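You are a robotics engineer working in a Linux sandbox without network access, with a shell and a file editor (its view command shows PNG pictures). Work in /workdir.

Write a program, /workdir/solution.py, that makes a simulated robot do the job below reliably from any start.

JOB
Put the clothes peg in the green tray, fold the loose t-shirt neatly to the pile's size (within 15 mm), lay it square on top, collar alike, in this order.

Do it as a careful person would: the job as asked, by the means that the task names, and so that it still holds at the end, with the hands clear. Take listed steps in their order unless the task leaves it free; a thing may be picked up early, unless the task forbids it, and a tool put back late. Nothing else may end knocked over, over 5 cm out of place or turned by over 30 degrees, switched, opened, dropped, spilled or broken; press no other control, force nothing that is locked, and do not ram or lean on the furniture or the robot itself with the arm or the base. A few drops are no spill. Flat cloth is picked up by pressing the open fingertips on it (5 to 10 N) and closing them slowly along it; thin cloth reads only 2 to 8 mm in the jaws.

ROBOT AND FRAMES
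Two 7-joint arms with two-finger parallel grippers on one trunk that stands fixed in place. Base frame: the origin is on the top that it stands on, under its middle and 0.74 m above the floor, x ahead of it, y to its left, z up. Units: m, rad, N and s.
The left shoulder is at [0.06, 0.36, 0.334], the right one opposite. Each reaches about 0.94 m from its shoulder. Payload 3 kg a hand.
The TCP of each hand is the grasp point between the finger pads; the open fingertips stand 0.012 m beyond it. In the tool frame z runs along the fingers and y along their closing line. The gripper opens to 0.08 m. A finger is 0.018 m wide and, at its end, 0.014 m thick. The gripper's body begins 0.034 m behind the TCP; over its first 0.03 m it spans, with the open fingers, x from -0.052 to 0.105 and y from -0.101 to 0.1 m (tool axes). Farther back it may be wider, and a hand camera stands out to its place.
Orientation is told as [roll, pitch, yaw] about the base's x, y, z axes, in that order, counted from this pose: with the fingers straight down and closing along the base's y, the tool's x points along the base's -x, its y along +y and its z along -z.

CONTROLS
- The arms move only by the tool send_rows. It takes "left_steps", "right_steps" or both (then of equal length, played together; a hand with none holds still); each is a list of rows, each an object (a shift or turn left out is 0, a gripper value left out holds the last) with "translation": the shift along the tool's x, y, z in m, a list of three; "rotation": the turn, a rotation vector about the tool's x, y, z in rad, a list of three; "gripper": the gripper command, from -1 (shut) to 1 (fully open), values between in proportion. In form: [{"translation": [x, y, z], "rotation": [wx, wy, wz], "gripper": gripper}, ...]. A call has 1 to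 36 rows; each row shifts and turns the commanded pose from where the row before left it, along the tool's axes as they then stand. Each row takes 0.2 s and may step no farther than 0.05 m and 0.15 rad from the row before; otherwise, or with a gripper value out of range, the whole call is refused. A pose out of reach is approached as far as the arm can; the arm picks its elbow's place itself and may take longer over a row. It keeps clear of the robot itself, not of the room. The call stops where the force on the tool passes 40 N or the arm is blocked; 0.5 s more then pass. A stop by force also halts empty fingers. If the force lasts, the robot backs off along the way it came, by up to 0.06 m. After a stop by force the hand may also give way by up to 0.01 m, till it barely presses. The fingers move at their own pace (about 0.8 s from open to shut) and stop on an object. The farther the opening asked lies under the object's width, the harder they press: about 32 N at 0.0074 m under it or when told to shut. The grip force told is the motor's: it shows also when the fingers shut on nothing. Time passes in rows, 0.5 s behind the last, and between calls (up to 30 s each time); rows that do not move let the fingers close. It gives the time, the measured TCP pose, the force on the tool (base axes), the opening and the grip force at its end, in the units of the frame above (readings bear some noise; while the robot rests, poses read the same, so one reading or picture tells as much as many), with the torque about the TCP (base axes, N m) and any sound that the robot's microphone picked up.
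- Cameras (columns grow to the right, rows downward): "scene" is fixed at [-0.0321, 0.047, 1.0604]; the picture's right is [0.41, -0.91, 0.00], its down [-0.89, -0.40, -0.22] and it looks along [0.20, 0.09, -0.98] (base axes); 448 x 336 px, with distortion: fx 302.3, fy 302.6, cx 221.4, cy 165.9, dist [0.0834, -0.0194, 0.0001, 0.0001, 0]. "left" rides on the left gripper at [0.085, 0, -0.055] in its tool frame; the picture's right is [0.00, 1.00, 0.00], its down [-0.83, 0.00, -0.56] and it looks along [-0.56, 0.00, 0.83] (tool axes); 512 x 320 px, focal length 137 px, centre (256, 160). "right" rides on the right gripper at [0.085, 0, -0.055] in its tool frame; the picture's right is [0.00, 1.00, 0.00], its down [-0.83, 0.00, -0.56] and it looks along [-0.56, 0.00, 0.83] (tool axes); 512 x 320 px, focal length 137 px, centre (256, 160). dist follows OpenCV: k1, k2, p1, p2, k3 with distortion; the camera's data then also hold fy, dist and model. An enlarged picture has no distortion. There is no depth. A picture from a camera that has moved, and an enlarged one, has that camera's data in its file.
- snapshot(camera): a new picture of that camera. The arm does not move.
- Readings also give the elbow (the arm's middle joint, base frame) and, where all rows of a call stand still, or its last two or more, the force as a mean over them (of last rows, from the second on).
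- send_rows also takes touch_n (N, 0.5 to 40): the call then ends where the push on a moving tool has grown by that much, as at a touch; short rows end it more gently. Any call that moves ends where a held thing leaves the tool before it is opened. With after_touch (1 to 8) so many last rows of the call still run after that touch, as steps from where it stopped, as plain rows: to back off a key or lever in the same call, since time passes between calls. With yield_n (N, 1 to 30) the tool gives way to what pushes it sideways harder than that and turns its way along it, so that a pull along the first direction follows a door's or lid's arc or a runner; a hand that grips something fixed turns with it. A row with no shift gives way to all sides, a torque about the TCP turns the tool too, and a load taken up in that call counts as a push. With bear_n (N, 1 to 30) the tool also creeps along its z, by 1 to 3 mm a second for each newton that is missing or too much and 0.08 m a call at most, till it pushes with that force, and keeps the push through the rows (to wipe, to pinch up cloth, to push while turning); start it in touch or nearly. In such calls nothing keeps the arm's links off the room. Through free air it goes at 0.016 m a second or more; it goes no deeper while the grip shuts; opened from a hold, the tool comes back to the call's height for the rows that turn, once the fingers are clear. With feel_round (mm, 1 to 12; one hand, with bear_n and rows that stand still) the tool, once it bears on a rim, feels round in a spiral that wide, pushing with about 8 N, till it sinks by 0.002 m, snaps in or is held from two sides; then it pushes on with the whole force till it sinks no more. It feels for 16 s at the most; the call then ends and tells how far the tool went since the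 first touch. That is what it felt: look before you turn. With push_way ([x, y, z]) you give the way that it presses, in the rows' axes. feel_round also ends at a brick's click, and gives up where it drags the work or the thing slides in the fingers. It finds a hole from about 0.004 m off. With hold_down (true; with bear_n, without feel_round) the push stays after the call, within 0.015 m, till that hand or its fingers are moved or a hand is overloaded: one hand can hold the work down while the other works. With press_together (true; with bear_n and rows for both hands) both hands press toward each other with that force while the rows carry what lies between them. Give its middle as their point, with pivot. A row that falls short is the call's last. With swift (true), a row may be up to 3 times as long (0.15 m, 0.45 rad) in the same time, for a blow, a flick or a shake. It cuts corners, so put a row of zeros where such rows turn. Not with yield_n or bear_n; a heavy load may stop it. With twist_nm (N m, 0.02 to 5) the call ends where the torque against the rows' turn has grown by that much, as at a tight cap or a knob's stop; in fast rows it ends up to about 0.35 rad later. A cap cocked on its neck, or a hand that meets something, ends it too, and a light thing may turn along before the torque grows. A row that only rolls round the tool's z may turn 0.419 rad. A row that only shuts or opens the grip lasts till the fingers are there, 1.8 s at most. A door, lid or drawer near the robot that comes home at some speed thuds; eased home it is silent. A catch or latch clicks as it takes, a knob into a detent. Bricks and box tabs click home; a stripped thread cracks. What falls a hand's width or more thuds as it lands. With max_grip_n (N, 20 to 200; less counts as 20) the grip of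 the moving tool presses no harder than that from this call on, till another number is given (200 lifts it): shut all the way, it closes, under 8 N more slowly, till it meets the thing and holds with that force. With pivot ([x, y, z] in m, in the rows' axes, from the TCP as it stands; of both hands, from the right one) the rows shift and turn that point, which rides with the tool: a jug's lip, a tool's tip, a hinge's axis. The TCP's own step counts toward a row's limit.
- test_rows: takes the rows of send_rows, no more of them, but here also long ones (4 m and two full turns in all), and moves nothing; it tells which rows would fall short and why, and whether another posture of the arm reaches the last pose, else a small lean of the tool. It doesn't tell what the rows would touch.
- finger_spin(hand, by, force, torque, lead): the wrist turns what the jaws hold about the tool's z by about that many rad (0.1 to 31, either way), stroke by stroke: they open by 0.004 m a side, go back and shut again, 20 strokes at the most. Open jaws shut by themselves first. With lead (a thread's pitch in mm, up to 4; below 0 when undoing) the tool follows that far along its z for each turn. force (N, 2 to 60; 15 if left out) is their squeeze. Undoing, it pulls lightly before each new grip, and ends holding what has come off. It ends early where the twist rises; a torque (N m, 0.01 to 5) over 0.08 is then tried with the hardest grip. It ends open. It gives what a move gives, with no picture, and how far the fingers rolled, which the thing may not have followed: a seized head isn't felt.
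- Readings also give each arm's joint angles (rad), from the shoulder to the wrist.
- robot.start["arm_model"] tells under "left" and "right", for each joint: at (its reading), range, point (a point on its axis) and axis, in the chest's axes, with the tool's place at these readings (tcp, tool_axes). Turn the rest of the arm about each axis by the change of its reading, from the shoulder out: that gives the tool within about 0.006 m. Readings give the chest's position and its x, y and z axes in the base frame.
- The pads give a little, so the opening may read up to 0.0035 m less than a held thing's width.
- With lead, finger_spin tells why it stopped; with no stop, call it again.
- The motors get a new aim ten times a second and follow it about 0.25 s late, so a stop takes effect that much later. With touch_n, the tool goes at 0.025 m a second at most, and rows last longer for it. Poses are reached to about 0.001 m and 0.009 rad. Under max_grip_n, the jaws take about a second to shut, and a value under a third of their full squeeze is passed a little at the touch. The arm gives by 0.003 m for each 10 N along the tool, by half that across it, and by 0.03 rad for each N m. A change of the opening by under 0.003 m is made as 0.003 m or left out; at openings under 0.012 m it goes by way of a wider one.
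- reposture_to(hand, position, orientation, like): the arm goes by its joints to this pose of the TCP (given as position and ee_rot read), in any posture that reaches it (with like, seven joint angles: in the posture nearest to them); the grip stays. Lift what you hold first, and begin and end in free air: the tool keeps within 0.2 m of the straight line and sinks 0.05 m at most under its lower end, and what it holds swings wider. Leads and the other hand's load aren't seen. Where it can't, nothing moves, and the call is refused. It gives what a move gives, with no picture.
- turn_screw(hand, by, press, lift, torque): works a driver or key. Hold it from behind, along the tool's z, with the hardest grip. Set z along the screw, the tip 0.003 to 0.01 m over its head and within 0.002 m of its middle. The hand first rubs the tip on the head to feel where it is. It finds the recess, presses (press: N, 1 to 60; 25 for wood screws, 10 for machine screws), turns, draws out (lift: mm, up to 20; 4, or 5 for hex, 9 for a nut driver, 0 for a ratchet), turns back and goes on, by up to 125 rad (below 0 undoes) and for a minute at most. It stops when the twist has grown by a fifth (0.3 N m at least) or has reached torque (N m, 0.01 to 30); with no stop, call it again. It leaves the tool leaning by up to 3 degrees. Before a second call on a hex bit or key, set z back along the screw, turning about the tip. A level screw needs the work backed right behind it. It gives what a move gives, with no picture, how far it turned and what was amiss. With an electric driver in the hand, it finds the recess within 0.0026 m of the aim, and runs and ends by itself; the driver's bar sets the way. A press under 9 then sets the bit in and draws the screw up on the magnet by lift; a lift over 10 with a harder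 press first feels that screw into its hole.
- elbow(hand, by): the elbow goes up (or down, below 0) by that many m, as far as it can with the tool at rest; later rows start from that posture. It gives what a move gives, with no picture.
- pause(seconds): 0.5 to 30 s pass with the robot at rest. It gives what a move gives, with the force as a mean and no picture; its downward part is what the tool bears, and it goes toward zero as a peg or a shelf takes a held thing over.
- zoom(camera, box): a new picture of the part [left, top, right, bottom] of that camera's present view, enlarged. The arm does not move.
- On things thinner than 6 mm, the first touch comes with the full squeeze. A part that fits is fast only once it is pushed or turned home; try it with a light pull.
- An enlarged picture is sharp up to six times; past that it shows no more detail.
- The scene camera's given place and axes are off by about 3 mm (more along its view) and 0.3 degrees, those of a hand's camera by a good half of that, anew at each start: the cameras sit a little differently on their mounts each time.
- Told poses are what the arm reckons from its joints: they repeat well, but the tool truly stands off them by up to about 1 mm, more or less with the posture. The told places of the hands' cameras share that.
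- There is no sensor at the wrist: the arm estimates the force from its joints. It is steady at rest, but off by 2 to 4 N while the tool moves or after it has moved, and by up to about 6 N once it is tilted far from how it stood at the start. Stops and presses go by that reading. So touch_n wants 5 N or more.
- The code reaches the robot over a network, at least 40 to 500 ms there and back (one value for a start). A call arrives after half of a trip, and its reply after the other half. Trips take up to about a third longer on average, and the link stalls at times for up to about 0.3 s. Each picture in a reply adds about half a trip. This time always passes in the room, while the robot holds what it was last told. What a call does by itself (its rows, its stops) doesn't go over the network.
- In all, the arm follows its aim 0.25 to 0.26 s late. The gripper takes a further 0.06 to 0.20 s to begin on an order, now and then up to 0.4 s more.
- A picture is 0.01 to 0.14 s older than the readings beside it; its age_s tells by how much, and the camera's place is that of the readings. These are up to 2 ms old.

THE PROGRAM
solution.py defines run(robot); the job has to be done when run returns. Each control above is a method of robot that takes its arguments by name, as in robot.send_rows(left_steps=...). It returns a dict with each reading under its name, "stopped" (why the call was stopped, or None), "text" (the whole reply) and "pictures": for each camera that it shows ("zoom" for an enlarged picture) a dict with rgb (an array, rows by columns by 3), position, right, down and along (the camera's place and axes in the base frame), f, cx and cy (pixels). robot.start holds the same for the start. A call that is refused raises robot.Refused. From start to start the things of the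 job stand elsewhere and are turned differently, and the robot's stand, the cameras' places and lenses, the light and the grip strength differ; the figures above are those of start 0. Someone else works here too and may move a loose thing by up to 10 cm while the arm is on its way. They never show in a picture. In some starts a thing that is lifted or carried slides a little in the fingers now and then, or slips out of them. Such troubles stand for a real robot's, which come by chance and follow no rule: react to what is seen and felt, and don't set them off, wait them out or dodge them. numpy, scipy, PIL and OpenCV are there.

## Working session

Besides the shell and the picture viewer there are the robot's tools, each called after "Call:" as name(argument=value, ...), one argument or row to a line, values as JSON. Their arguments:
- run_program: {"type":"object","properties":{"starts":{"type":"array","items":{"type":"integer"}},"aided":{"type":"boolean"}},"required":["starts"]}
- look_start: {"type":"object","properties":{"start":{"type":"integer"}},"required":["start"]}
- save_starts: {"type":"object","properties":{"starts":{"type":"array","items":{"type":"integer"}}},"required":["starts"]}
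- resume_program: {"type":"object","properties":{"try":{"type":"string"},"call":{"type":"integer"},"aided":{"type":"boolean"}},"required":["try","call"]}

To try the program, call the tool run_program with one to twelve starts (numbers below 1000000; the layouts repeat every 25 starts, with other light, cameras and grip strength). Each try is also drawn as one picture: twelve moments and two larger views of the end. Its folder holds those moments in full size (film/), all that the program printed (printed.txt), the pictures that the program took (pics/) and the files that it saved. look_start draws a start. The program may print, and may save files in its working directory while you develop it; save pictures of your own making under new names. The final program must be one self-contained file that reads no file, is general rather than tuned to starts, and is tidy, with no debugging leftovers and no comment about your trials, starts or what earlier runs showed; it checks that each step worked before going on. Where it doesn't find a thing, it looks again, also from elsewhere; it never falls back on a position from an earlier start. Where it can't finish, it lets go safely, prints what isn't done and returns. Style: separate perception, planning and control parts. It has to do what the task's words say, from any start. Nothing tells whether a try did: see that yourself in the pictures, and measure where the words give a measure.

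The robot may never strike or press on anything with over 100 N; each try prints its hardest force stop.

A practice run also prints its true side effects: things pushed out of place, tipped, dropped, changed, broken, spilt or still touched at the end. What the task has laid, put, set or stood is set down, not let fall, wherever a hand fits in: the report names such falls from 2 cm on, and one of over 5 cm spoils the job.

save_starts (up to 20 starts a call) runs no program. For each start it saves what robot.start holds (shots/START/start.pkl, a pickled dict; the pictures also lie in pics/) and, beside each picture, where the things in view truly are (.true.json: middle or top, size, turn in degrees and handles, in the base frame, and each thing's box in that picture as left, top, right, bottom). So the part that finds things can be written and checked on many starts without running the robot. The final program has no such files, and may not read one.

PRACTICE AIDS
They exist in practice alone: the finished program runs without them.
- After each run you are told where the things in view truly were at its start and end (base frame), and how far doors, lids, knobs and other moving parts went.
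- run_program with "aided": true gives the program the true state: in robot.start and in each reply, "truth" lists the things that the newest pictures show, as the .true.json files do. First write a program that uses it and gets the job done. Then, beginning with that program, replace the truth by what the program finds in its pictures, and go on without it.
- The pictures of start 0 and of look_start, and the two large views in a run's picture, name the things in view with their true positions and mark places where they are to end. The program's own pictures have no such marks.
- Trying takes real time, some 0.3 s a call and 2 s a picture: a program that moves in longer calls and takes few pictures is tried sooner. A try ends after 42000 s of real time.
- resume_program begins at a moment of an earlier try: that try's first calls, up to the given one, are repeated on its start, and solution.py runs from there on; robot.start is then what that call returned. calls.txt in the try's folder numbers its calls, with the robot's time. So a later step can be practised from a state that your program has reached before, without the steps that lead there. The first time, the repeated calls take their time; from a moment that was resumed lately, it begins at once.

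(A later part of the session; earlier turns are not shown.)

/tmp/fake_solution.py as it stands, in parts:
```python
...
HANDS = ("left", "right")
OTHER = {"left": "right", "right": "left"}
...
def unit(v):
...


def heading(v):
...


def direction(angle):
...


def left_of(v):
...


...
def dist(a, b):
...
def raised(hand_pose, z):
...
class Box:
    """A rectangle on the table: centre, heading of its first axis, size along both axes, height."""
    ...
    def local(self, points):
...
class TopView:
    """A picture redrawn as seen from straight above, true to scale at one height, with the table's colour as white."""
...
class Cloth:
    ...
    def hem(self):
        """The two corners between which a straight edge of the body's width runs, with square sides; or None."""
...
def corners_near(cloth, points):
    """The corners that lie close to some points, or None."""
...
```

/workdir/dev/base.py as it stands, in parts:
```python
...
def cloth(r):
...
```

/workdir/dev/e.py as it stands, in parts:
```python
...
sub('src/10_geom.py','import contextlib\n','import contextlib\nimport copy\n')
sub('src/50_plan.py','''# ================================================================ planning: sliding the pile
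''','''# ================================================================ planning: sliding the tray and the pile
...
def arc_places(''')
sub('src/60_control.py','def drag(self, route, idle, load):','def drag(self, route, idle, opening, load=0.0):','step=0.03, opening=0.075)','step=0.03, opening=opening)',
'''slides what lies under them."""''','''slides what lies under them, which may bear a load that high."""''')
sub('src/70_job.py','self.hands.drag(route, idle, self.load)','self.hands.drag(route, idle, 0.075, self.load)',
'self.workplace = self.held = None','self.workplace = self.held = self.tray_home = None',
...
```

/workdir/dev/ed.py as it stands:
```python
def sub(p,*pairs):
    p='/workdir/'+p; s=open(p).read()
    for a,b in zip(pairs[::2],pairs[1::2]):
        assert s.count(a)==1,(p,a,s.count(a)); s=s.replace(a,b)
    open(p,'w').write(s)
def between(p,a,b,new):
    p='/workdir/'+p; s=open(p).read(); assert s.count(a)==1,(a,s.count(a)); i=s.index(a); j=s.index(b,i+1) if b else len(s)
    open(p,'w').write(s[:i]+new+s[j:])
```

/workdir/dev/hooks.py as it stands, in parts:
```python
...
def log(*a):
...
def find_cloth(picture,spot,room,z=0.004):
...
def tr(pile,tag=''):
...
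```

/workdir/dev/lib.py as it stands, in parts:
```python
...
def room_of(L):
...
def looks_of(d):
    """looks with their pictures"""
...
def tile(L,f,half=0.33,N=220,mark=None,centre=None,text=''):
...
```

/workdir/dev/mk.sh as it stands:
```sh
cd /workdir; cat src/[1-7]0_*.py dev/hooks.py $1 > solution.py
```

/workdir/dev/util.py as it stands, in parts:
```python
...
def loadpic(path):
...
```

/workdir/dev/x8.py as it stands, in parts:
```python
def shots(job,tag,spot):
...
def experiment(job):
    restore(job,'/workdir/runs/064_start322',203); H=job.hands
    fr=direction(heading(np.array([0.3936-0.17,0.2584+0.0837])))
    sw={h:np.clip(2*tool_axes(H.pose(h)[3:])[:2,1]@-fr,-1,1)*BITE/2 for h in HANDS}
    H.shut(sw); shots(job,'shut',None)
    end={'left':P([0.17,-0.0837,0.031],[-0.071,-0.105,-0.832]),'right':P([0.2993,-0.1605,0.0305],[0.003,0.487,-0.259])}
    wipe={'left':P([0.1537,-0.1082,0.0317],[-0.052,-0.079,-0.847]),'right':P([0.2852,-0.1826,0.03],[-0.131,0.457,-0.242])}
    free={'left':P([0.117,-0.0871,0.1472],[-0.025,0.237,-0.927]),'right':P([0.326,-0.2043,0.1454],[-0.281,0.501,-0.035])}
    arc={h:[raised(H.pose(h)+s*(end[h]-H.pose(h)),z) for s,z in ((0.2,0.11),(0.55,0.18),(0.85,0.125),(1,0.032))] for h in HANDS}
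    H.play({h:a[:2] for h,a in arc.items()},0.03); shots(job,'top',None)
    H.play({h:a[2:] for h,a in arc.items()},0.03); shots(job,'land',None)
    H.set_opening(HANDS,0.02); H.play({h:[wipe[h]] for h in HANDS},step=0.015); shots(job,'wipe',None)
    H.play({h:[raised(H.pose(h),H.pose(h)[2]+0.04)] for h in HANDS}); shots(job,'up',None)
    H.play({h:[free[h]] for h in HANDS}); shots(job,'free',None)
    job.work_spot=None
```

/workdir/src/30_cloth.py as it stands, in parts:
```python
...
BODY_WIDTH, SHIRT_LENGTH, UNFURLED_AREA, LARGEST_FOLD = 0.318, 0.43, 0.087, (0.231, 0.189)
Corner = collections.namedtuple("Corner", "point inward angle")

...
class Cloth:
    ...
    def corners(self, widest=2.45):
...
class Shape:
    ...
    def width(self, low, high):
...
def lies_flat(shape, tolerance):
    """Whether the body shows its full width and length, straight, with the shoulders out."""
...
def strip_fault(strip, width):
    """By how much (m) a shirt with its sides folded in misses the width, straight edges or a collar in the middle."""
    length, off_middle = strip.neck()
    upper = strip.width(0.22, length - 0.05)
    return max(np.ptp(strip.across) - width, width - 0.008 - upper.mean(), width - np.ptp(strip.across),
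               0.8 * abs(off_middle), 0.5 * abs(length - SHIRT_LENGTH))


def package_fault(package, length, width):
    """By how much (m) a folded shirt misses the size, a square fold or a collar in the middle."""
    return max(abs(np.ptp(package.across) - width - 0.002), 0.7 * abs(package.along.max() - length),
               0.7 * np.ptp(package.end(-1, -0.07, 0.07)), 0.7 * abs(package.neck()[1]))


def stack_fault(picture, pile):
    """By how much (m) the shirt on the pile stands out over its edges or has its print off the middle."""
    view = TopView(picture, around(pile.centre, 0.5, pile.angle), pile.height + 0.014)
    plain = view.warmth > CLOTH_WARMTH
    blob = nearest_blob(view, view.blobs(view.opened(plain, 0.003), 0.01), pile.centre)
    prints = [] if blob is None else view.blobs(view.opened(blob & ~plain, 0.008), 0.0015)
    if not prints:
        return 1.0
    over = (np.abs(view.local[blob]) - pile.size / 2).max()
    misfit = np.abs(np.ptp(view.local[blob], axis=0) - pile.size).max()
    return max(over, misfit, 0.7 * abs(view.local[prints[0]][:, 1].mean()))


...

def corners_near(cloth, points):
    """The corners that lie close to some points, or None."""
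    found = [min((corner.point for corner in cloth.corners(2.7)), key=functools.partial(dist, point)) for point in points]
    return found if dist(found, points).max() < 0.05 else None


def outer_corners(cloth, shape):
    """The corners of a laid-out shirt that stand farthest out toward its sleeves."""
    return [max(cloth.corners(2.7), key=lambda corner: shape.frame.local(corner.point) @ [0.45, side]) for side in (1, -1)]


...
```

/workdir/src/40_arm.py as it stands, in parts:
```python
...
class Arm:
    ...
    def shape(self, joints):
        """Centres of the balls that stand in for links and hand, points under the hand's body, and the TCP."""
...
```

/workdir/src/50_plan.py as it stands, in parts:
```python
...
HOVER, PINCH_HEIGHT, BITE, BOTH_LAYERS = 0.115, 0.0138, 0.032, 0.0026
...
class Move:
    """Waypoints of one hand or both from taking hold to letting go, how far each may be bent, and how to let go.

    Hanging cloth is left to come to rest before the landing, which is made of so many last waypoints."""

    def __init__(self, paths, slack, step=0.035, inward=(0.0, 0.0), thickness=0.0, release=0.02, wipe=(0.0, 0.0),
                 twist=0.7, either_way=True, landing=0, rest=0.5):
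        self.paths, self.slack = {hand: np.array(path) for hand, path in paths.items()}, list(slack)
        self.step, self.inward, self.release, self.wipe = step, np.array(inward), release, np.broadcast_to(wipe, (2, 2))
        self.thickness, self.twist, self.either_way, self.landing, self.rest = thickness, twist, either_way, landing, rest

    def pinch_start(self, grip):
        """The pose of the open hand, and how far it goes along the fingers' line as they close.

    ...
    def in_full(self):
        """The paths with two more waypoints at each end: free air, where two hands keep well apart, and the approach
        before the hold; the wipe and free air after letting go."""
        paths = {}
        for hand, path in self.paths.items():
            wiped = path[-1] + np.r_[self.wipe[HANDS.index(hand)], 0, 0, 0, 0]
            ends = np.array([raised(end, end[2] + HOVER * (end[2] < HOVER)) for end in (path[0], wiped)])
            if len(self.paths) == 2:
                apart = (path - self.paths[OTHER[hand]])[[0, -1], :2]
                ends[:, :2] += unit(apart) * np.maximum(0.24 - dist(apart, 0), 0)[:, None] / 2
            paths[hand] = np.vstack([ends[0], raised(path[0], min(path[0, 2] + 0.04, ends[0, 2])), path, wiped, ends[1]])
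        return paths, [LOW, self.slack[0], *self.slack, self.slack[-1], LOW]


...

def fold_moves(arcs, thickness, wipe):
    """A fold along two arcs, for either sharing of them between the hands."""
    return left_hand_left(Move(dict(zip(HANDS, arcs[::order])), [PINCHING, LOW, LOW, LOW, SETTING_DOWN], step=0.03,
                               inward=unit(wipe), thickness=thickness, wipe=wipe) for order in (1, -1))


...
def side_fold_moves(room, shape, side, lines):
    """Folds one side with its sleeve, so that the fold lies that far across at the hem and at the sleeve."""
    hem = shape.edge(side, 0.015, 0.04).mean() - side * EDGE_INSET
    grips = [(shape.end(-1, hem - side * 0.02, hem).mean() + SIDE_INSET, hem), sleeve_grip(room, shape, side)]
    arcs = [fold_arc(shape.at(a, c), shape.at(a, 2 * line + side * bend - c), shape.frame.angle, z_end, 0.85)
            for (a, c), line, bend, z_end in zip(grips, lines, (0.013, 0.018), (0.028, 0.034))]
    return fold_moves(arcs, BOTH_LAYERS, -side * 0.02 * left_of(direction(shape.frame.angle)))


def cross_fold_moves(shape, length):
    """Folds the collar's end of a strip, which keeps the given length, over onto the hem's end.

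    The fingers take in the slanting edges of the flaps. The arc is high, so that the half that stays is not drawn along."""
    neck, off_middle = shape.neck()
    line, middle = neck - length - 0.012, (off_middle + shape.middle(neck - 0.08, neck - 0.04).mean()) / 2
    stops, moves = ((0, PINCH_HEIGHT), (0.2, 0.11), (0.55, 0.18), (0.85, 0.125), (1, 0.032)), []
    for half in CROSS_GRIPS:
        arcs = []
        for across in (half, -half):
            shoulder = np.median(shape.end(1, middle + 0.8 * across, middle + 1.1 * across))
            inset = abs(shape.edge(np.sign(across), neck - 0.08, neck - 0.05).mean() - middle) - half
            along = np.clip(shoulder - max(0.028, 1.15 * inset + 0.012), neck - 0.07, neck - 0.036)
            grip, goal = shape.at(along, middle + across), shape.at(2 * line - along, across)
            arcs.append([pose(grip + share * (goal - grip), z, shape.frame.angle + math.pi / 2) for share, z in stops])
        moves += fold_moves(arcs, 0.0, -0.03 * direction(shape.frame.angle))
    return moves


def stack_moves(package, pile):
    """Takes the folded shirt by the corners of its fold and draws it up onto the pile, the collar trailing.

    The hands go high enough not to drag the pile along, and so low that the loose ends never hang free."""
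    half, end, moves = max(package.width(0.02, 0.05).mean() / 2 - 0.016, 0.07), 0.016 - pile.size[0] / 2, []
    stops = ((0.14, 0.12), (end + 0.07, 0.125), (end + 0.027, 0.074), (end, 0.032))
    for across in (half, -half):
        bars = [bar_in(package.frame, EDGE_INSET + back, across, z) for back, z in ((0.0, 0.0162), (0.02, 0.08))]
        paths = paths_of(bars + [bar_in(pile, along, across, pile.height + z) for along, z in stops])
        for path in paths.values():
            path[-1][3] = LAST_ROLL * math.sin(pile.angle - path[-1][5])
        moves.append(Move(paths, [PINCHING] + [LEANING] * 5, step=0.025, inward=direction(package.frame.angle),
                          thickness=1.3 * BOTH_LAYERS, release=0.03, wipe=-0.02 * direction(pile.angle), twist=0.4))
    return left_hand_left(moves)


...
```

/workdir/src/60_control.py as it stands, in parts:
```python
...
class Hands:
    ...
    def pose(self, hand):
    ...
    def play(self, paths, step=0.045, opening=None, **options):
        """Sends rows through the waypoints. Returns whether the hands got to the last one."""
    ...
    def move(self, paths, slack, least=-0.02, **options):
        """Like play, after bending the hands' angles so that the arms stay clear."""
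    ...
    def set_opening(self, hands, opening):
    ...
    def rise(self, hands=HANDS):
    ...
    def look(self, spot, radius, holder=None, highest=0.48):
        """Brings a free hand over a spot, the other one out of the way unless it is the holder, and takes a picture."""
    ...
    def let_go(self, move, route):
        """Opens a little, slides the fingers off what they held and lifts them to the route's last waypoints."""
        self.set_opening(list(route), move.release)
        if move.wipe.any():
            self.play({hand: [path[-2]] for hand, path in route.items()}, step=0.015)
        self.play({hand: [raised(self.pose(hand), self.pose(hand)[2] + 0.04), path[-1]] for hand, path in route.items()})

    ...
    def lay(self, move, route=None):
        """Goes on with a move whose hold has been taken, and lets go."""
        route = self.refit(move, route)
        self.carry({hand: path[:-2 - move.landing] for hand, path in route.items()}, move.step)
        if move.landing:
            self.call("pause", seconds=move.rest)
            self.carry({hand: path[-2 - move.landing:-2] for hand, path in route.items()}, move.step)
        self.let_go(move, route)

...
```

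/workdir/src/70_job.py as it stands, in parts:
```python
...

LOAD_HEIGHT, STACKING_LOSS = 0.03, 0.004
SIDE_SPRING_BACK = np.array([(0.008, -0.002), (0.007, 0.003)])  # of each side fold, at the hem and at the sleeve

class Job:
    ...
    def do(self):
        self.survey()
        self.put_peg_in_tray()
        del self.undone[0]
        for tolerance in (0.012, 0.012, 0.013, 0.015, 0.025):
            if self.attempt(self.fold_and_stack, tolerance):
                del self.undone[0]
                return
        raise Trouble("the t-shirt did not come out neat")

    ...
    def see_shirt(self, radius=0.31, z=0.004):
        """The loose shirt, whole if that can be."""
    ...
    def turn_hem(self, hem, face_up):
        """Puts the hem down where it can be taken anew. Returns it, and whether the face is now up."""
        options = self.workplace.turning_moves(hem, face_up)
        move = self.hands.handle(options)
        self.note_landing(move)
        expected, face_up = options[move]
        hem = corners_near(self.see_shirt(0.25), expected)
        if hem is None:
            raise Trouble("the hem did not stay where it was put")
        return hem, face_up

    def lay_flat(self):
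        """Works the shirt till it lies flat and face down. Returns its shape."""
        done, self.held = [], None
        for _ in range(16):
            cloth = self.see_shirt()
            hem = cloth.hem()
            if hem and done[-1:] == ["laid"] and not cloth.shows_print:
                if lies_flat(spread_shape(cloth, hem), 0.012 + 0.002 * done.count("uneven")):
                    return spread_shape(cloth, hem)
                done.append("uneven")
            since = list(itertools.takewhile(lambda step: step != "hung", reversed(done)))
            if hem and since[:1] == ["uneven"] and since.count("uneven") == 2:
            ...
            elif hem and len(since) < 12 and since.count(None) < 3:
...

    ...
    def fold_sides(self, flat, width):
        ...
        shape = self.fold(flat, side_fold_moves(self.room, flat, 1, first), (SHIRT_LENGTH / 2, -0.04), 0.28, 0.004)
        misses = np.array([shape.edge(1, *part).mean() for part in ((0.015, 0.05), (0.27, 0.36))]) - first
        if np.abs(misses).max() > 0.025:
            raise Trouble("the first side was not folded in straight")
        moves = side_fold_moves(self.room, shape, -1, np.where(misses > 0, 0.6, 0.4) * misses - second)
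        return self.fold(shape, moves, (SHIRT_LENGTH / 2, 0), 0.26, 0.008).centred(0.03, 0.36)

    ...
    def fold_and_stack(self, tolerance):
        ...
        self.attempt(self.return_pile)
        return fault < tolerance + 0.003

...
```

View /workdir/runs/065_start322/seq.png

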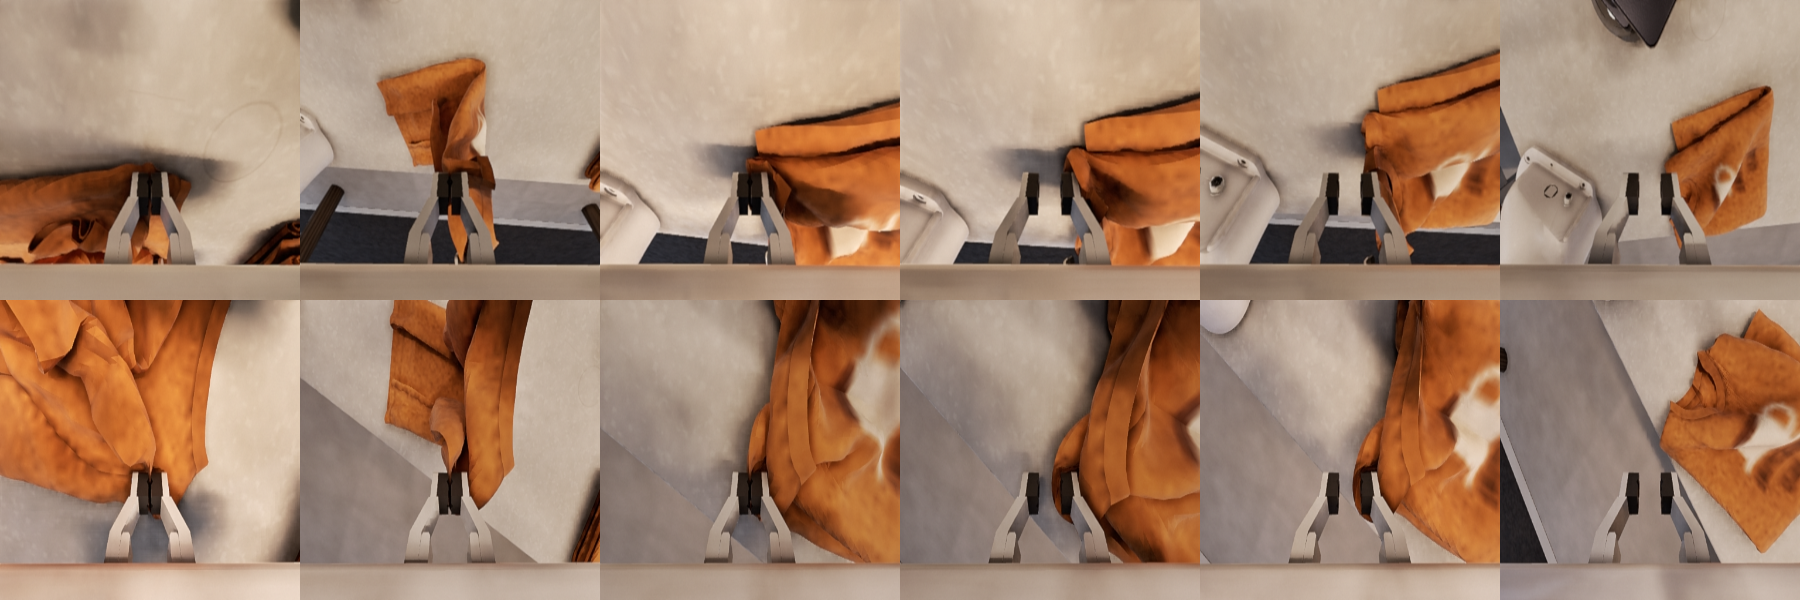

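```bash
cd /workdir/dev; python - <<'EOF'
s=open('x8.py').read()
i=s.index("    H.play({h:a[:2]"); s=s[:i].replace("; shots(job,'shut',None)","")+'''    H.play(arc,0.03)
    H.set_opening(HANDS,0.02); H.play({h:[wipe[h]] for h in HANDS},step=0.015)
    base={h:H.pose(h) for h in HANDS}; out={h:unit((base[h]-base[OTHER[h]])[:2]) for h in HANDS}
    for group in VARIANT:
        H.play({h:[base[h]+np.r_[b*fr+o*out[h],up,0,0,0] for b,o,up in group] for h in HANDS}); shots(job,'up',None)
    H.play({h:[free[h]] for h in HANDS}); shots(job,'free',None)
    spot=np.array([0.29,-0.04]); pic=H.look(spot,0.2); v=TopView(pic,Box(spot,heading(fr),(0.3,0.3)),0.012,0.0005)
    STATE['ims'].append(np.clip(v.tint*190,0,255).astype('u1')[::-1,::-1][:600,:600]); cv2.imwrite('seq.png',cv2.resize(np.hstack(STATE['ims'])[...,::-1],None,fx=.7,fy=.7))
    job.work_spot=None
VARIANT=[[(0.012,0,0.004),(0.016,0,0.04)],[(0.02,0,0.07)]]
'''
open('x8.py','w').write(s)
EOF
cd ..; sh dev/mk.sh dev/x8.py
```

```text
(no output)
```

Call:
resume_program(
  try="064_start322",
  call=203,
  aided=true,
)

```text
start 322: the program ran to its end; ended at 450 s after 19 calls; force stops 0; side effects: none; picture: runs/066_start322/film.png
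truly, at the start (base frame, m): clothes peg middle [0.13, 0.09, 0.007], turned 160.0 degrees; green tray top [0.398, 0.443, 0.004], turned 119.0 degrees; orange t-shirt middle [0.367, 0.159, 0.022], its own corners (two of the hem, then the upper outer ends) [[0.417, 0.182, 0.003], [0.363, 0.154, 0.002], [0.334, 0.222, 0.001], [0.41, 0.044, 0.002]], the middle of its top edge [0.321, 0.125, 0.002], 22% lying open; green tray middle [0.398, 0.443, 0.014], turned 29.0 degrees; price sign middle [0.362, 0.727, 0.067], turned 45.0 degrees; folded orange t-shirt middle [0.659, 0.335, 0.031], turned 54.0 degrees; folded orange t-shirt middle [0.65, 0.345, 0.01], turned 51.0 degrees
truly, at the end (base frame, m): clothes peg middle [0.387, 0.437, 0.011], turned -149.0 degrees; green tray top [0.398, 0.443, 0.004], turned 119.0 degrees; orange t-shirt middle [0.279, -0.054, 0.014], its own corners (two of the hem, then the upper outer ends) [[0.276, -0.132, 0.008], [0.204, -0.091, 0.003], [0.222, -0.01, 0.014], [0.305, -0.118, 0.013]], the middle of its top edge [0.207, -0.151, 0.002], 29% lying open
```

View /workdir/runs/066_start322/seq.png

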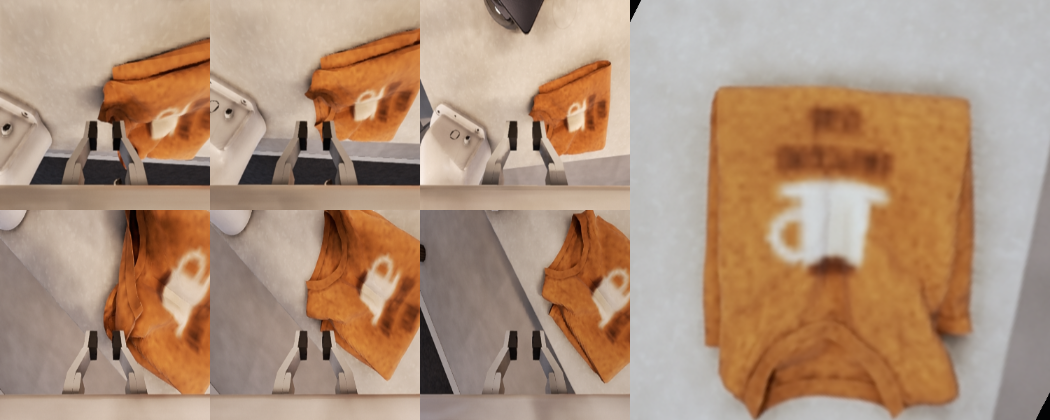

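```bash
cd /workdir/dev; cat > _e.py <<'EOF'
from ed import *
sub('src/50_plan.py','''    Hanging cloth is left to come to rest before the landing, which is made of so many last waypoints."""
''','''    Hanging cloth is left to come to rest before the landing, which is made of so many last waypoints.
    The retreat gives the stops after the wipe: what share of it the hand has gone back, and how far it has risen."""
''','''either_way=True, landing=0, rest=0.5):''','''either_way=True, landing=0, retreat=((0.0, 0.04),)):''',
'''        self.thickness, self.twist, self.either_way, self.landing, self.rest = thickness, twist, either_way, landing, rest
''','''        self.thickness, self.twist, self.either_way, self.landing = thickness, twist, either_way, landing
        self.retreat = np.array([pose(-back * self.wipe, rise, 0.0) for back, rise in retreat])
''','''release, np.broadcast_to(wipe, (2, 2))''','''release, np.array(wipe)''',
'''np.r_[self.wipe[HANDS.index(hand)], 0, 0, 0, 0]''','''pose(self.wipe, 0.0, 0.0)''',
'''def fold_moves(arcs, thickness, wipe):''','''def fold_moves(arcs, wipe, **manner):''',
'''inward=unit(wipe), thickness=thickness, wipe=wipe)''','''inward=unit(wipe), wipe=wipe, **manner)''',
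'''fold_moves(arcs, BOTH_LAYERS, -side * 0.02 * left_of(direction(shape.frame.angle)))''','''fold_moves(arcs, -side * 0.02 * left_of(direction(shape.frame.angle)), thickness=BOTH_LAYERS)''',
'''fold_moves(arcs, 0.0, -0.03 * direction(shape.frame.angle))''','''fold_moves(arcs, -0.03 * direction(shape.frame.angle), retreat=((0.4, 0.004), (0.53, 0.04), (0.67, 0.07)))''',
'''    The fingers take in the slanting edges of the flaps. The arc is high, so that the half that stays is not drawn along."""''',
'''    The fingers take in the slanting edges of the flaps. The arc is high, so that the half that stays is not drawn along.
    A finger may end up inside a flap, so the cloth is slackened before the hands rise."""''')
sub('src/60_control.py','''[raised(self.pose(hand), self.pose(hand)[2] + 0.04), path[-1]]''','''[*(self.pose(hand) + move.retreat), path[-1]]''','seconds=move.rest','seconds=0.5')
sub('src/70_job.py','[(0.008, -0.002), (0.007, 0.003)]','[(0.008, 0.0), (0.007, 0.0055)]','(0.27, 0.36))]) - first','(0.31, 0.38))]) - first',
'np.where(misses > 0, 0.6, 0.4) * misses','np.where(misses > 0, (0.6, 0.8), (0.4, 0.6)) * misses')
sub('src/30_cloth.py','''    upper = strip.width(0.22, length - 0.05)
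    return max(np.ptp(strip.across) - width, width - 0.008 - upper.mean(), width - np.ptp(strip.across),
               0.8 * abs(off_middle), 0.5 * abs(length - SHIRT_LENGTH))''','''    upper = strip.width(0.22, length - 0.05) + TOP_WIDENING
    return max(abs(np.ptp(strip.across) + 0.002 - width), np.abs(upper - width).max(), 0.8 * abs(off_middle),
               0.5 * abs(length - SHIRT_LENGTH))''','''Corner = collections''','''TOP_WIDENING = 0.013  # the side folds unroll by this much when they are turned over
Corner = collections''')
EOF
python _e.py; rm _e.py; L="0 4" T=250 sh all.sh; grep -v "choose\|shut\|rehearsed" ../runs/064_start324/log.txt | sed -n 8,130p | cut -c1-170 | grep -v "cloth Cloth\|^\[[0-9]* [0-9]*m\] < \(hang\|lay_by\|spread\)" | head -70
```

```text
4 calls 768 cpu 176 pile off 0.014 8 tray 0.012 shirt [ 0.003 -0.   ] [0.236 0.177] peg True 


[61 2m] < parking_place Box([ 0.284 -0.437],43,[0.225 0.186])
[61 2m] > drag_pile  Box([ 0.284 -0.437],43,[0.225 0.186]) 
[61 2m] < drag_pile True
[64 2m] > hang_and_spread  Cloth([ 0.152 -0.133],area 0.031,print False,whole True) 0
[93 15m] > spread_by  (Corner([0.566 0.1  ],1.3),Corner([ 0.154 -0.134],1.8))
[113 21m] > lay_by_hem  ([0.228 0.146],[ 0.124 -0.143]) False
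[131 28m] > lay_by_hem  ([ 0.175 -0.123],[ 0.459 -0.   ]) True 1
[149 34m] > hang_and_spread  Cloth([ 0.379 -0.009],area 0.131,print True,whole True) 0
[162 41m] ! hang_and_spread there is no room for the arms to make a move
[162 41m] > set_down  [0.303 0.083]
[173 46m] > hang_and_spread  Cloth([0.219 0.092],area 0.038,print False,whole True) 1
[180 48m] STOPPED send_rows stopped in row 3 (left hand): the held thing left the tool; the commanded pose is now the measured one
[180 48m] ! hang_and_spread what was carried did not get to its place
[180 48m] > set_down  [0.303 0.083]
[187 48m] > hang_and_spread  Cloth([0.226 0.089],area 0.035,print False,whole True) 2
[215 62m] > hang_and_spread  Cloth([ 0.25  -0.013],area 0.066,print False,whole True) 0
[243 68m] > spread_by  (Corner([ 0.401 -0.335],1.0),Corner([0.225 0.114],1.8))
[263 73m] > lay_by_hem  ([0.232 0.116],[ 0.143 -0.172]) False
[282 76m] > lay_by_hem  ([ 0.179 -0.095],[ 0.473 -0.018]) True 1
[301 79m] > lay_by_hem  ([0.588 0.114],[0.317 0.216]) True
[320 84m] ! lay_by_hem the hem did not stay where it was put
[320 84m] > set_down  [0.303 0.083]
[326 84m] > lay_by_hem  ([0.121 0.123],[ 0.071 -0.17 ]) False
[343 90m] ! lay_by_hem the hem did not stay where it was put
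[343 90m] > set_down  [0.303 0.083]
[349 90m] > hang_and_spread  Cloth([ 0.268 -0.029],area 0.101,print False,whole True) 2
[377 96m] > spread_by  (Corner([0.572 0.098],1.9),Corner([ 0.134 -0.109],1.7))
[397 99m] > lay_by_hem  ([0.23  0.144],[ 0.126 -0.142]) False
[416 102m] > lay_by_hem  ([ 0.179 -0.108],[ 0.471 -0.008]) True 1
[434 105m] flat? True Shape(Box([0.453 0.164],250,[0. 0.])) neck [ 0.432 -0.   ] sides [0.16  0.159 0.187 0.161 0.161 0.198]
[434 105m] < lay_flat Shape(Box([0.453 0.164],250,[0. 0.]))
[450 107m] shape Shape(Box([0.453 0.164],250,[0. 0.])) neck [426   6] ends [ -4  -4  -5  -6 -10] [415 426 416 418 417] edges [ 80  87  89  91  89  87  95 104 110] [-157 -
[450 107m]   truth [[13, -145], [19, 12], [353, 3], [312, -159], [419, 6]] rect [[-3, -143], [356, -189], [393, 111], [-8, 73]] 0.039 0.74
[465 108m] shape Shape(Box([0.453 0.164],250,[0. 0.])) neck [424   2] ends [-9 -3 -4 -4 -8] [415 422 413 417 412] edges [ 75  82  86  87  85  82  92  99 106] [-89 -91 -91
[465 108m]   truth [[15, -33], [18, 10], [358, 18], [321, -39], [418, 3]] rect [[-7, -90], [415, -77], [394, 107], [-9, 71]] 0.036 0.52
[465 108m] < strip_fault 0.005
[483 111m] shape Shape(Box([0.447 0.171],252,[0. 0.])) neck [160   0] ends [-56 -70 -60 -61 -43] [165 164 162 159 157] edges [92 94 95 96 96 96 97 97 97] [-87 -88 -89 -90
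[483 111m]   truth [[17, -26], [16, 10], [18, -15], [63, -55], [-59, -6]] rect [[-55, -78], [159, -89], [154, 96], [-64, 87]] 0.039 0.29
[483 111m] < package_fault 0.007
[487 112m] shear [-10.  10.] 3 miss 1 0
[487 112m] < see_pile Box([ 0.284 -0.438],43,[0.224 0.186])
[487 112m] > drag_pile  Box([ 0.35  -0.129],432,[0.225 0.186]) 
[487 112m] way 1 0.0s ['right'] [[314, -301, 418], [350, -129, 432]]
[495 112m] shear [-12.   3.] 2 miss 9 3
[495 112m] < see_pile Box([ 0.313 -0.293],61,[0.223 0.188])
[495 112m] way 1 0.0s ['left'] [[350, -129, 432]]
[505 112m] shear [-6. 12.] 3 miss 15 3
[505 112m] < see_pile Box([ 0.349 -0.114],74,[0.226 0.189])
[505 112m] way 1 0.0s ['left'] [[350, -129, 432]]
[513 113m] shear [-7. 10.] 3 miss 3 1
[513 113m] < see_pile Box([ 0.35  -0.126],72,[0.227 0.189])
[513 113m] < drag_pile True
[532 116m]   truth  bodies [([8, -11], -3.4), ([1, 0], -0.4)] pts [[51, 30, 46], [50, -14, 48], [55, 10, 47], [-4, 62, 54], [115, 25, 46]] 0.077 0.31
[532 116m]   final [[50, 31], [50, -13], [54, 10], [-6, 62], [114, 27]] z 46 rect [[91, 111], [-114, 98], [-104, -83], [113, -94]] 0.077 0.31 pile err [-1  0] 0.4
[532 116m] < stack_fault 0.018
[532 116m] > return_pile 
[532 116m] way 1 0.0s ['right'] [[320, -265, 79], [284, -437, 43]]
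[542 117m] shear [-8. 10.] 2 miss 4 -9
[542 117m] < see_pile Box([ 0.316 -0.263],70,[0.235 0.207])
[542 117m] way 1 0.0s ['right'] [[284, -437, 49]]
[550 118m] shear [-12.   1.] 3 miss 44 7
[550 118m] < see_pile Box([ 0.249 -0.412],55,[0.235 0.207])
[550 118m] way 3 1.1s ['left'] [[232, -470, 57], [307, -261, 91], [284, -437, 49]]
[560 121m] shear [-10.   3.] 3 miss 16 -5
[560 121m] < see_pile Box([ 0.218 -0.462],52,[0.234 0.207])
[560 121m] way 1 0.2s ['right'] [[307, -261, 91], [284, -437, 49]]
[564 122m] STOPPED send_rows stopped in row 7 (right hand): the force on the tool passed its limit at 40 N (the readings are from after the stop); the commanded pose is n
[571 123m] shear [-6. -0.] 3 miss 164 -40
[571 123m] < see_pile Box([ 0.247 -0.413],-129,[0.253 0.214])
[571 123m] way 1 0.5s ['left'] [[226, -449, 56], [307, -261, 91], [284, -437, 49]]
```

```bash
cd /workdir/dev; export OMP_NUM_THREADS=1; N=125 python seq.py 064:324 064:317 064:322 064:323 064:302 064:309
```

```text
Traceback (most recent call last):
  File "/workdir/dev/seq.py", line 16, in <module>
    lines=[np.hstack(l) for l in lines if l]; W=max(l.shape[1] for l in lines)
                                                ~~~^^^^^^^^^^^^^^^^^^^^^^^^^^^
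ValueError: max() iterable argument is empty
```

View /tmp/t.png

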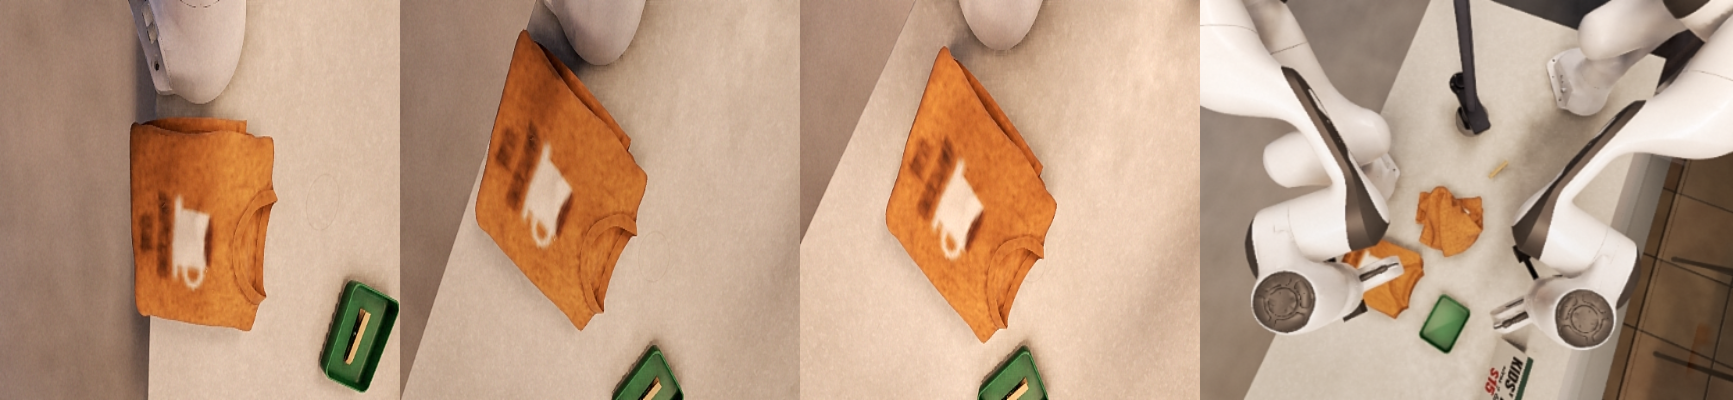

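```bash
cd /workdir/dev; export OMP_NUM_THREADS=1; grep -n "retreat" ../src/*.py | cut -c1-120; python - <<'EOF'
from ed import *
sub('src/30_cloth.py','abs(np.ptp(package.across) - width - 0.002)','abs(np.ptp(package.across) + 0.002 - width)')
import pickle
print([(L['n'],L['stage']) for L in pickle.load(open('/workdir/runs/064_start324/looks.pkl','rb'))][:8])
EOF
grep -n "> hang\|> fold" ../runs/064_start324/log.txt | head -3 | cut -c1-80
```

```text
../src/50_plan.py:188:    The retreat gives the stops after the wipe: what share of it the hand has gone back, and how f
../src/50_plan.py:191:                 twist=0.7, either_way=True, landing=0, retreat=((0.0, 0.04),)):
../src/50_plan.py:195:        self.retreat = np.array([pose(-back * self.wipe, rise, 0.0) for back, rise in retreat])
../src/50_plan.py:340:        moves += fold_moves(arcs, -0.03 * direction(shape.frame.angle), retreat=((0.4, 0.004), (0.
../src/60_control.py:193:        self.play({hand: [*(self.pose(hand) + move.retreat), path[-1]] for hand, path in route.
[(48, 'make_room'), (64, 'lay_flat'), (73, 'g'), (90, 'lay_flat'), (93, 'lay_flat'), (110, 'lay_flat'), (113, 'lay_flat'), (131, 'turn_hem')]
8:[45 1m] > fold_and_stack  0.012
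15:[64 2m] > hang_and_spread  Cloth([ 0.152 -0.133],area 0.031,print False,whole
44:[149 34m] > hang_and_spread  Cloth([ 0.379 -0.009],area 0.131,print True,whol
```

```bash
cd /workdir/dev; export OMP_NUM_THREADS=1; cat > seq.py <<'EOF'
from lib import *
import re
T=[]; N=int(os.environ.get('N',130)); W=1950//N
for a in sys.argv[1:]:
    r,s=a.split(':'); d=glob.glob(f'/workdir/runs/{r}_start{s}')[0]; log=open(d+'/log.txt').read(); LL={L['n']:(L,f) for L,f in looks_of(d) if L['stage'] in ('lay_flat','turn_hem')}
    for m in re.finditer(r'\[(\d+) (\d+)m\] (?:> |! |< )(hang|spread|lay_by|lay_flat)',log):
        if int(m[1]) in LL: T.append(tile(*LL.pop(int(m[1])),0.33,N,text=f'{s} {m[1]} '+('OK' if m[3]=='lay_flat' else m[0].split()[2]+m[3][0])))
T+=[T[0]*0]*(-len(T)%W)
cv2.imwrite('/tmp/t.png',np.vstack([np.hstack(T[i:i+W]) for i in range(0,len(T),W)]))
EOF
python seq.py 064:324 064:317 064:323
```

```text
(no output)
```

View /tmp/t.png

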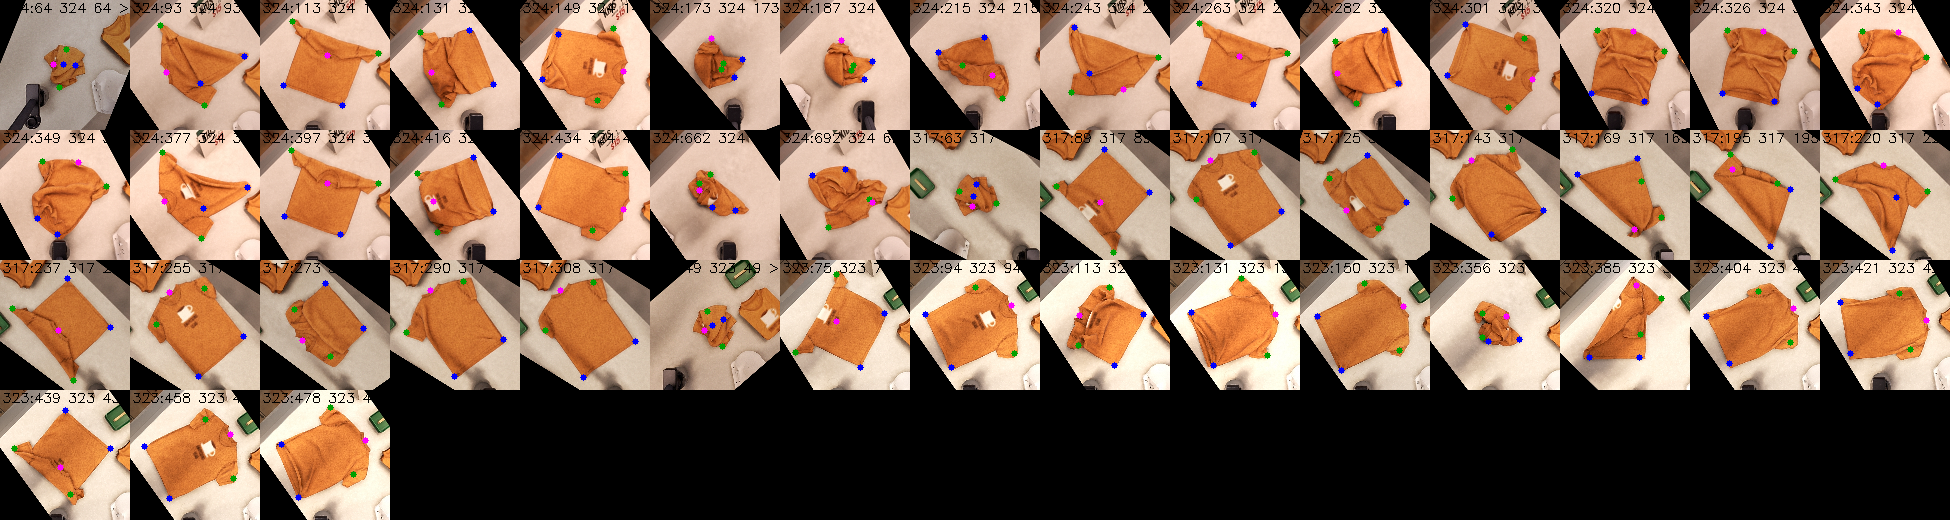

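```bash
cd /workdir/dev; export OMP_NUM_THREADS=1; python - <<'EOF'
from lib import *
T=[]
for s,ns in ((324,(149,320,343)),(317,(143,290)),(323,(131,404,421))):
  for L,f in looks_of(f'/workdir/runs/064_start{s}'):
    if L['n'] in ns:
        c=find_cloth(loadpic(f),L['spot'],room_of(L),L['z']); tr=np.array(L['truth']['own_corners'])[:2,:2]; h=corners_near(c,tr)
        print(s,L['n'],'true',tr.ravel(),'near',h and (np.array(h).ravel(),round(dist(*h),3)),c.hem() is not None); T.append(tile(L,f,0.3,240))
cv2.imwrite('/tmp/t.png',np.hstack(T))
EOF
grep "^\[30[0-9] \|^\[32[6-9] " ../runs/064_start324/log.txt | grep choose | cut -c1-220
```

```text
324 149 true [0.536 0.128 0.304 0.209] near (array([0.565, 0.144, 0.289, 0.204]), np.float64(0.283)) False
324 320 true [ 0.073 -0.149  0.116  0.117] near (array([ 0.064, -0.167,  0.12 ,  0.123]), np.float64(0.295)) True
324 343 true [0.069 0.01  0.151 0.111] near (array([ 0.043, -0.001,  0.158,  0.129]), np.float64(0.173)) False
317 143 true [ 0.27  -0.105  0.149  0.156] near (array([ 0.264, -0.109,  0.118,  0.163]), np.float64(0.309)) False
317 290 true [ 0.26  -0.105  0.076  0.14 ] near (array([ 0.257, -0.113,  0.073,  0.135]), np.float64(0.308)) True
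323 131 true [0.119 0.106 0.389 0.218] near (array([0.118, 0.135, 0.39 , 0.239]), np.float64(0.291)) True
323 404 true [0.136 0.103 0.37  0.22 ] near (array([0.114, 0.099, 0.388, 0.235]), np.float64(0.305)) True
323 421 true [0.146 0.156 0.405 0.207] near (array([0.123, 0.162, 0.427, 0.207]), np.float64(0.307)) True
[301 79m] choose FAILED [-0.013, -0.023]
[301 80m] choose [-0.015, 0.007, -0.007, -0.008, 0.008, 0.008] 8 {'left': ([0.324, 0.187], [0.194, 0.139]), 'right': ([0.564, 0.098], [0.097, -0.128])}
[326 84m] choose FAILED [-0.064, -0.078]
[326 85m] choose [-0.044, -0.098, -0.088, -0.087, -0.157, -0.132] 12 {'left': ([0.142, 0.102], [0.194, 0.139]), 'right': ([0.097, -0.157], [0.097, -0.128])}
```

View /tmp/t.png

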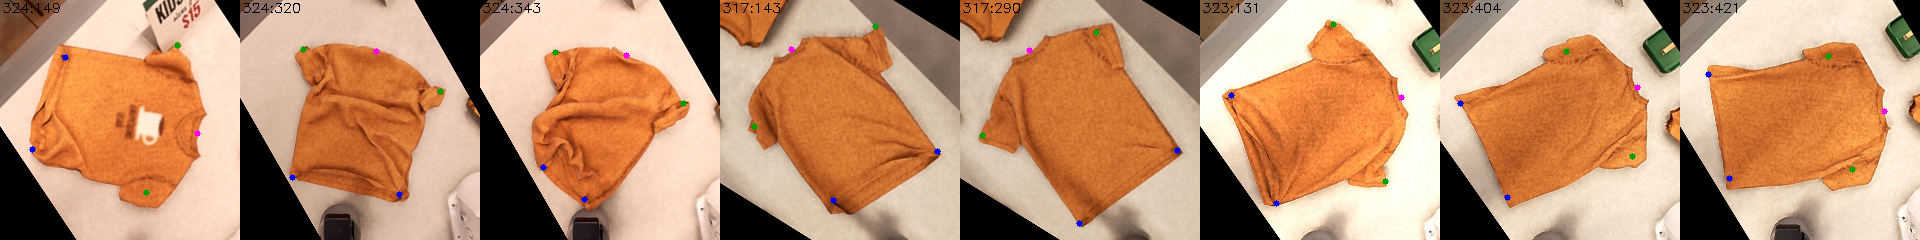

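```bash
cd /workdir/dev; cat > _e.py <<'EOF'
from ed import *
between('src/30_cloth.py','def corners_near(','def outer_corners','''def hem_near(cloth, points):
    """The corners of a hem that was put down at two points, in the outline's order; or None."""
    a, b = (min((corner.point for corner in cloth.corners(2.7)), key=functools.partial(dist, point)) for point in points)
    if dist([a, b], points).max() > 0.07 or not 0.75 < dist(a, b) / BODY_WIDTH < 1.15:
        return None
    return (a, b) if (cloth.centre - a) @ left_of(b - a) > 0 else (b, a)


''')
sub('src/30_cloth.py','np.ptp(view.local[blob], axis=0) - pile.size)','np.ptp(view.local[blob], axis=0) - pile.size - (COLLAR_TIPS, 0))',
'TOP_WIDENING = 0.013','COLLAR_TIPS = 0.004  # they stand out by this much\nTOP_WIDENING = 0.013')
sub('src/50_plan.py','0.016 - pile.size[0] / 2','0.013 - pile.size[0] / 2')
sub('src/70_job.py','corners_near(self.see_shirt(0.25), expected)','hem_near(self.see_shirt(0.25), expected)',
'''            cloth = self.see_shirt()
            hem = cloth.hem()
            if hem and done[-1:] == ["laid"] and not cloth.shows_print:
                if lies_flat(''','''            cloth, laid = self.see_shirt(), done[-1:] == ["laid"]
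            hem = cloth.hem() or (hem_near(cloth, self.held) if laid else None)
            if hem and laid and not cloth.shows_print:
                if cloth.hem() and lies_flat(''',
'LOAD_HEIGHT, STACKING_LOSS = 0.03, 0.004','LOAD_HEIGHT, STACKING_LOSS, STACK_TOLERANCE = 0.03, 0.005, 0.0135',
'(0.012, 0.012, 0.013, 0.015, 0.025)','(0.012, 0.012, 0.012, 0.013, 0.015, 0.025)',
'return fault < tolerance + 0.003','return fault < STACK_TOLERANCE')
EOF
python _e.py; rm _e.py; L="0 4" T=280 sh all.sh
```

```text
4 calls 260 cpu 45 pile off 0.008 3 tray 0.016 shirt [ 0.002 -0.001] [0.236 0.177] peg True 

0 calls 241 cpu 126 pile off 0.008 2 tray 0.021 shirt [0.003 0.001] [0.237 0.179] peg True 
```

```bash
cd /workdir; cp -r src old/src_067; sh dev/mk.sh
```

```text
(no output)
```

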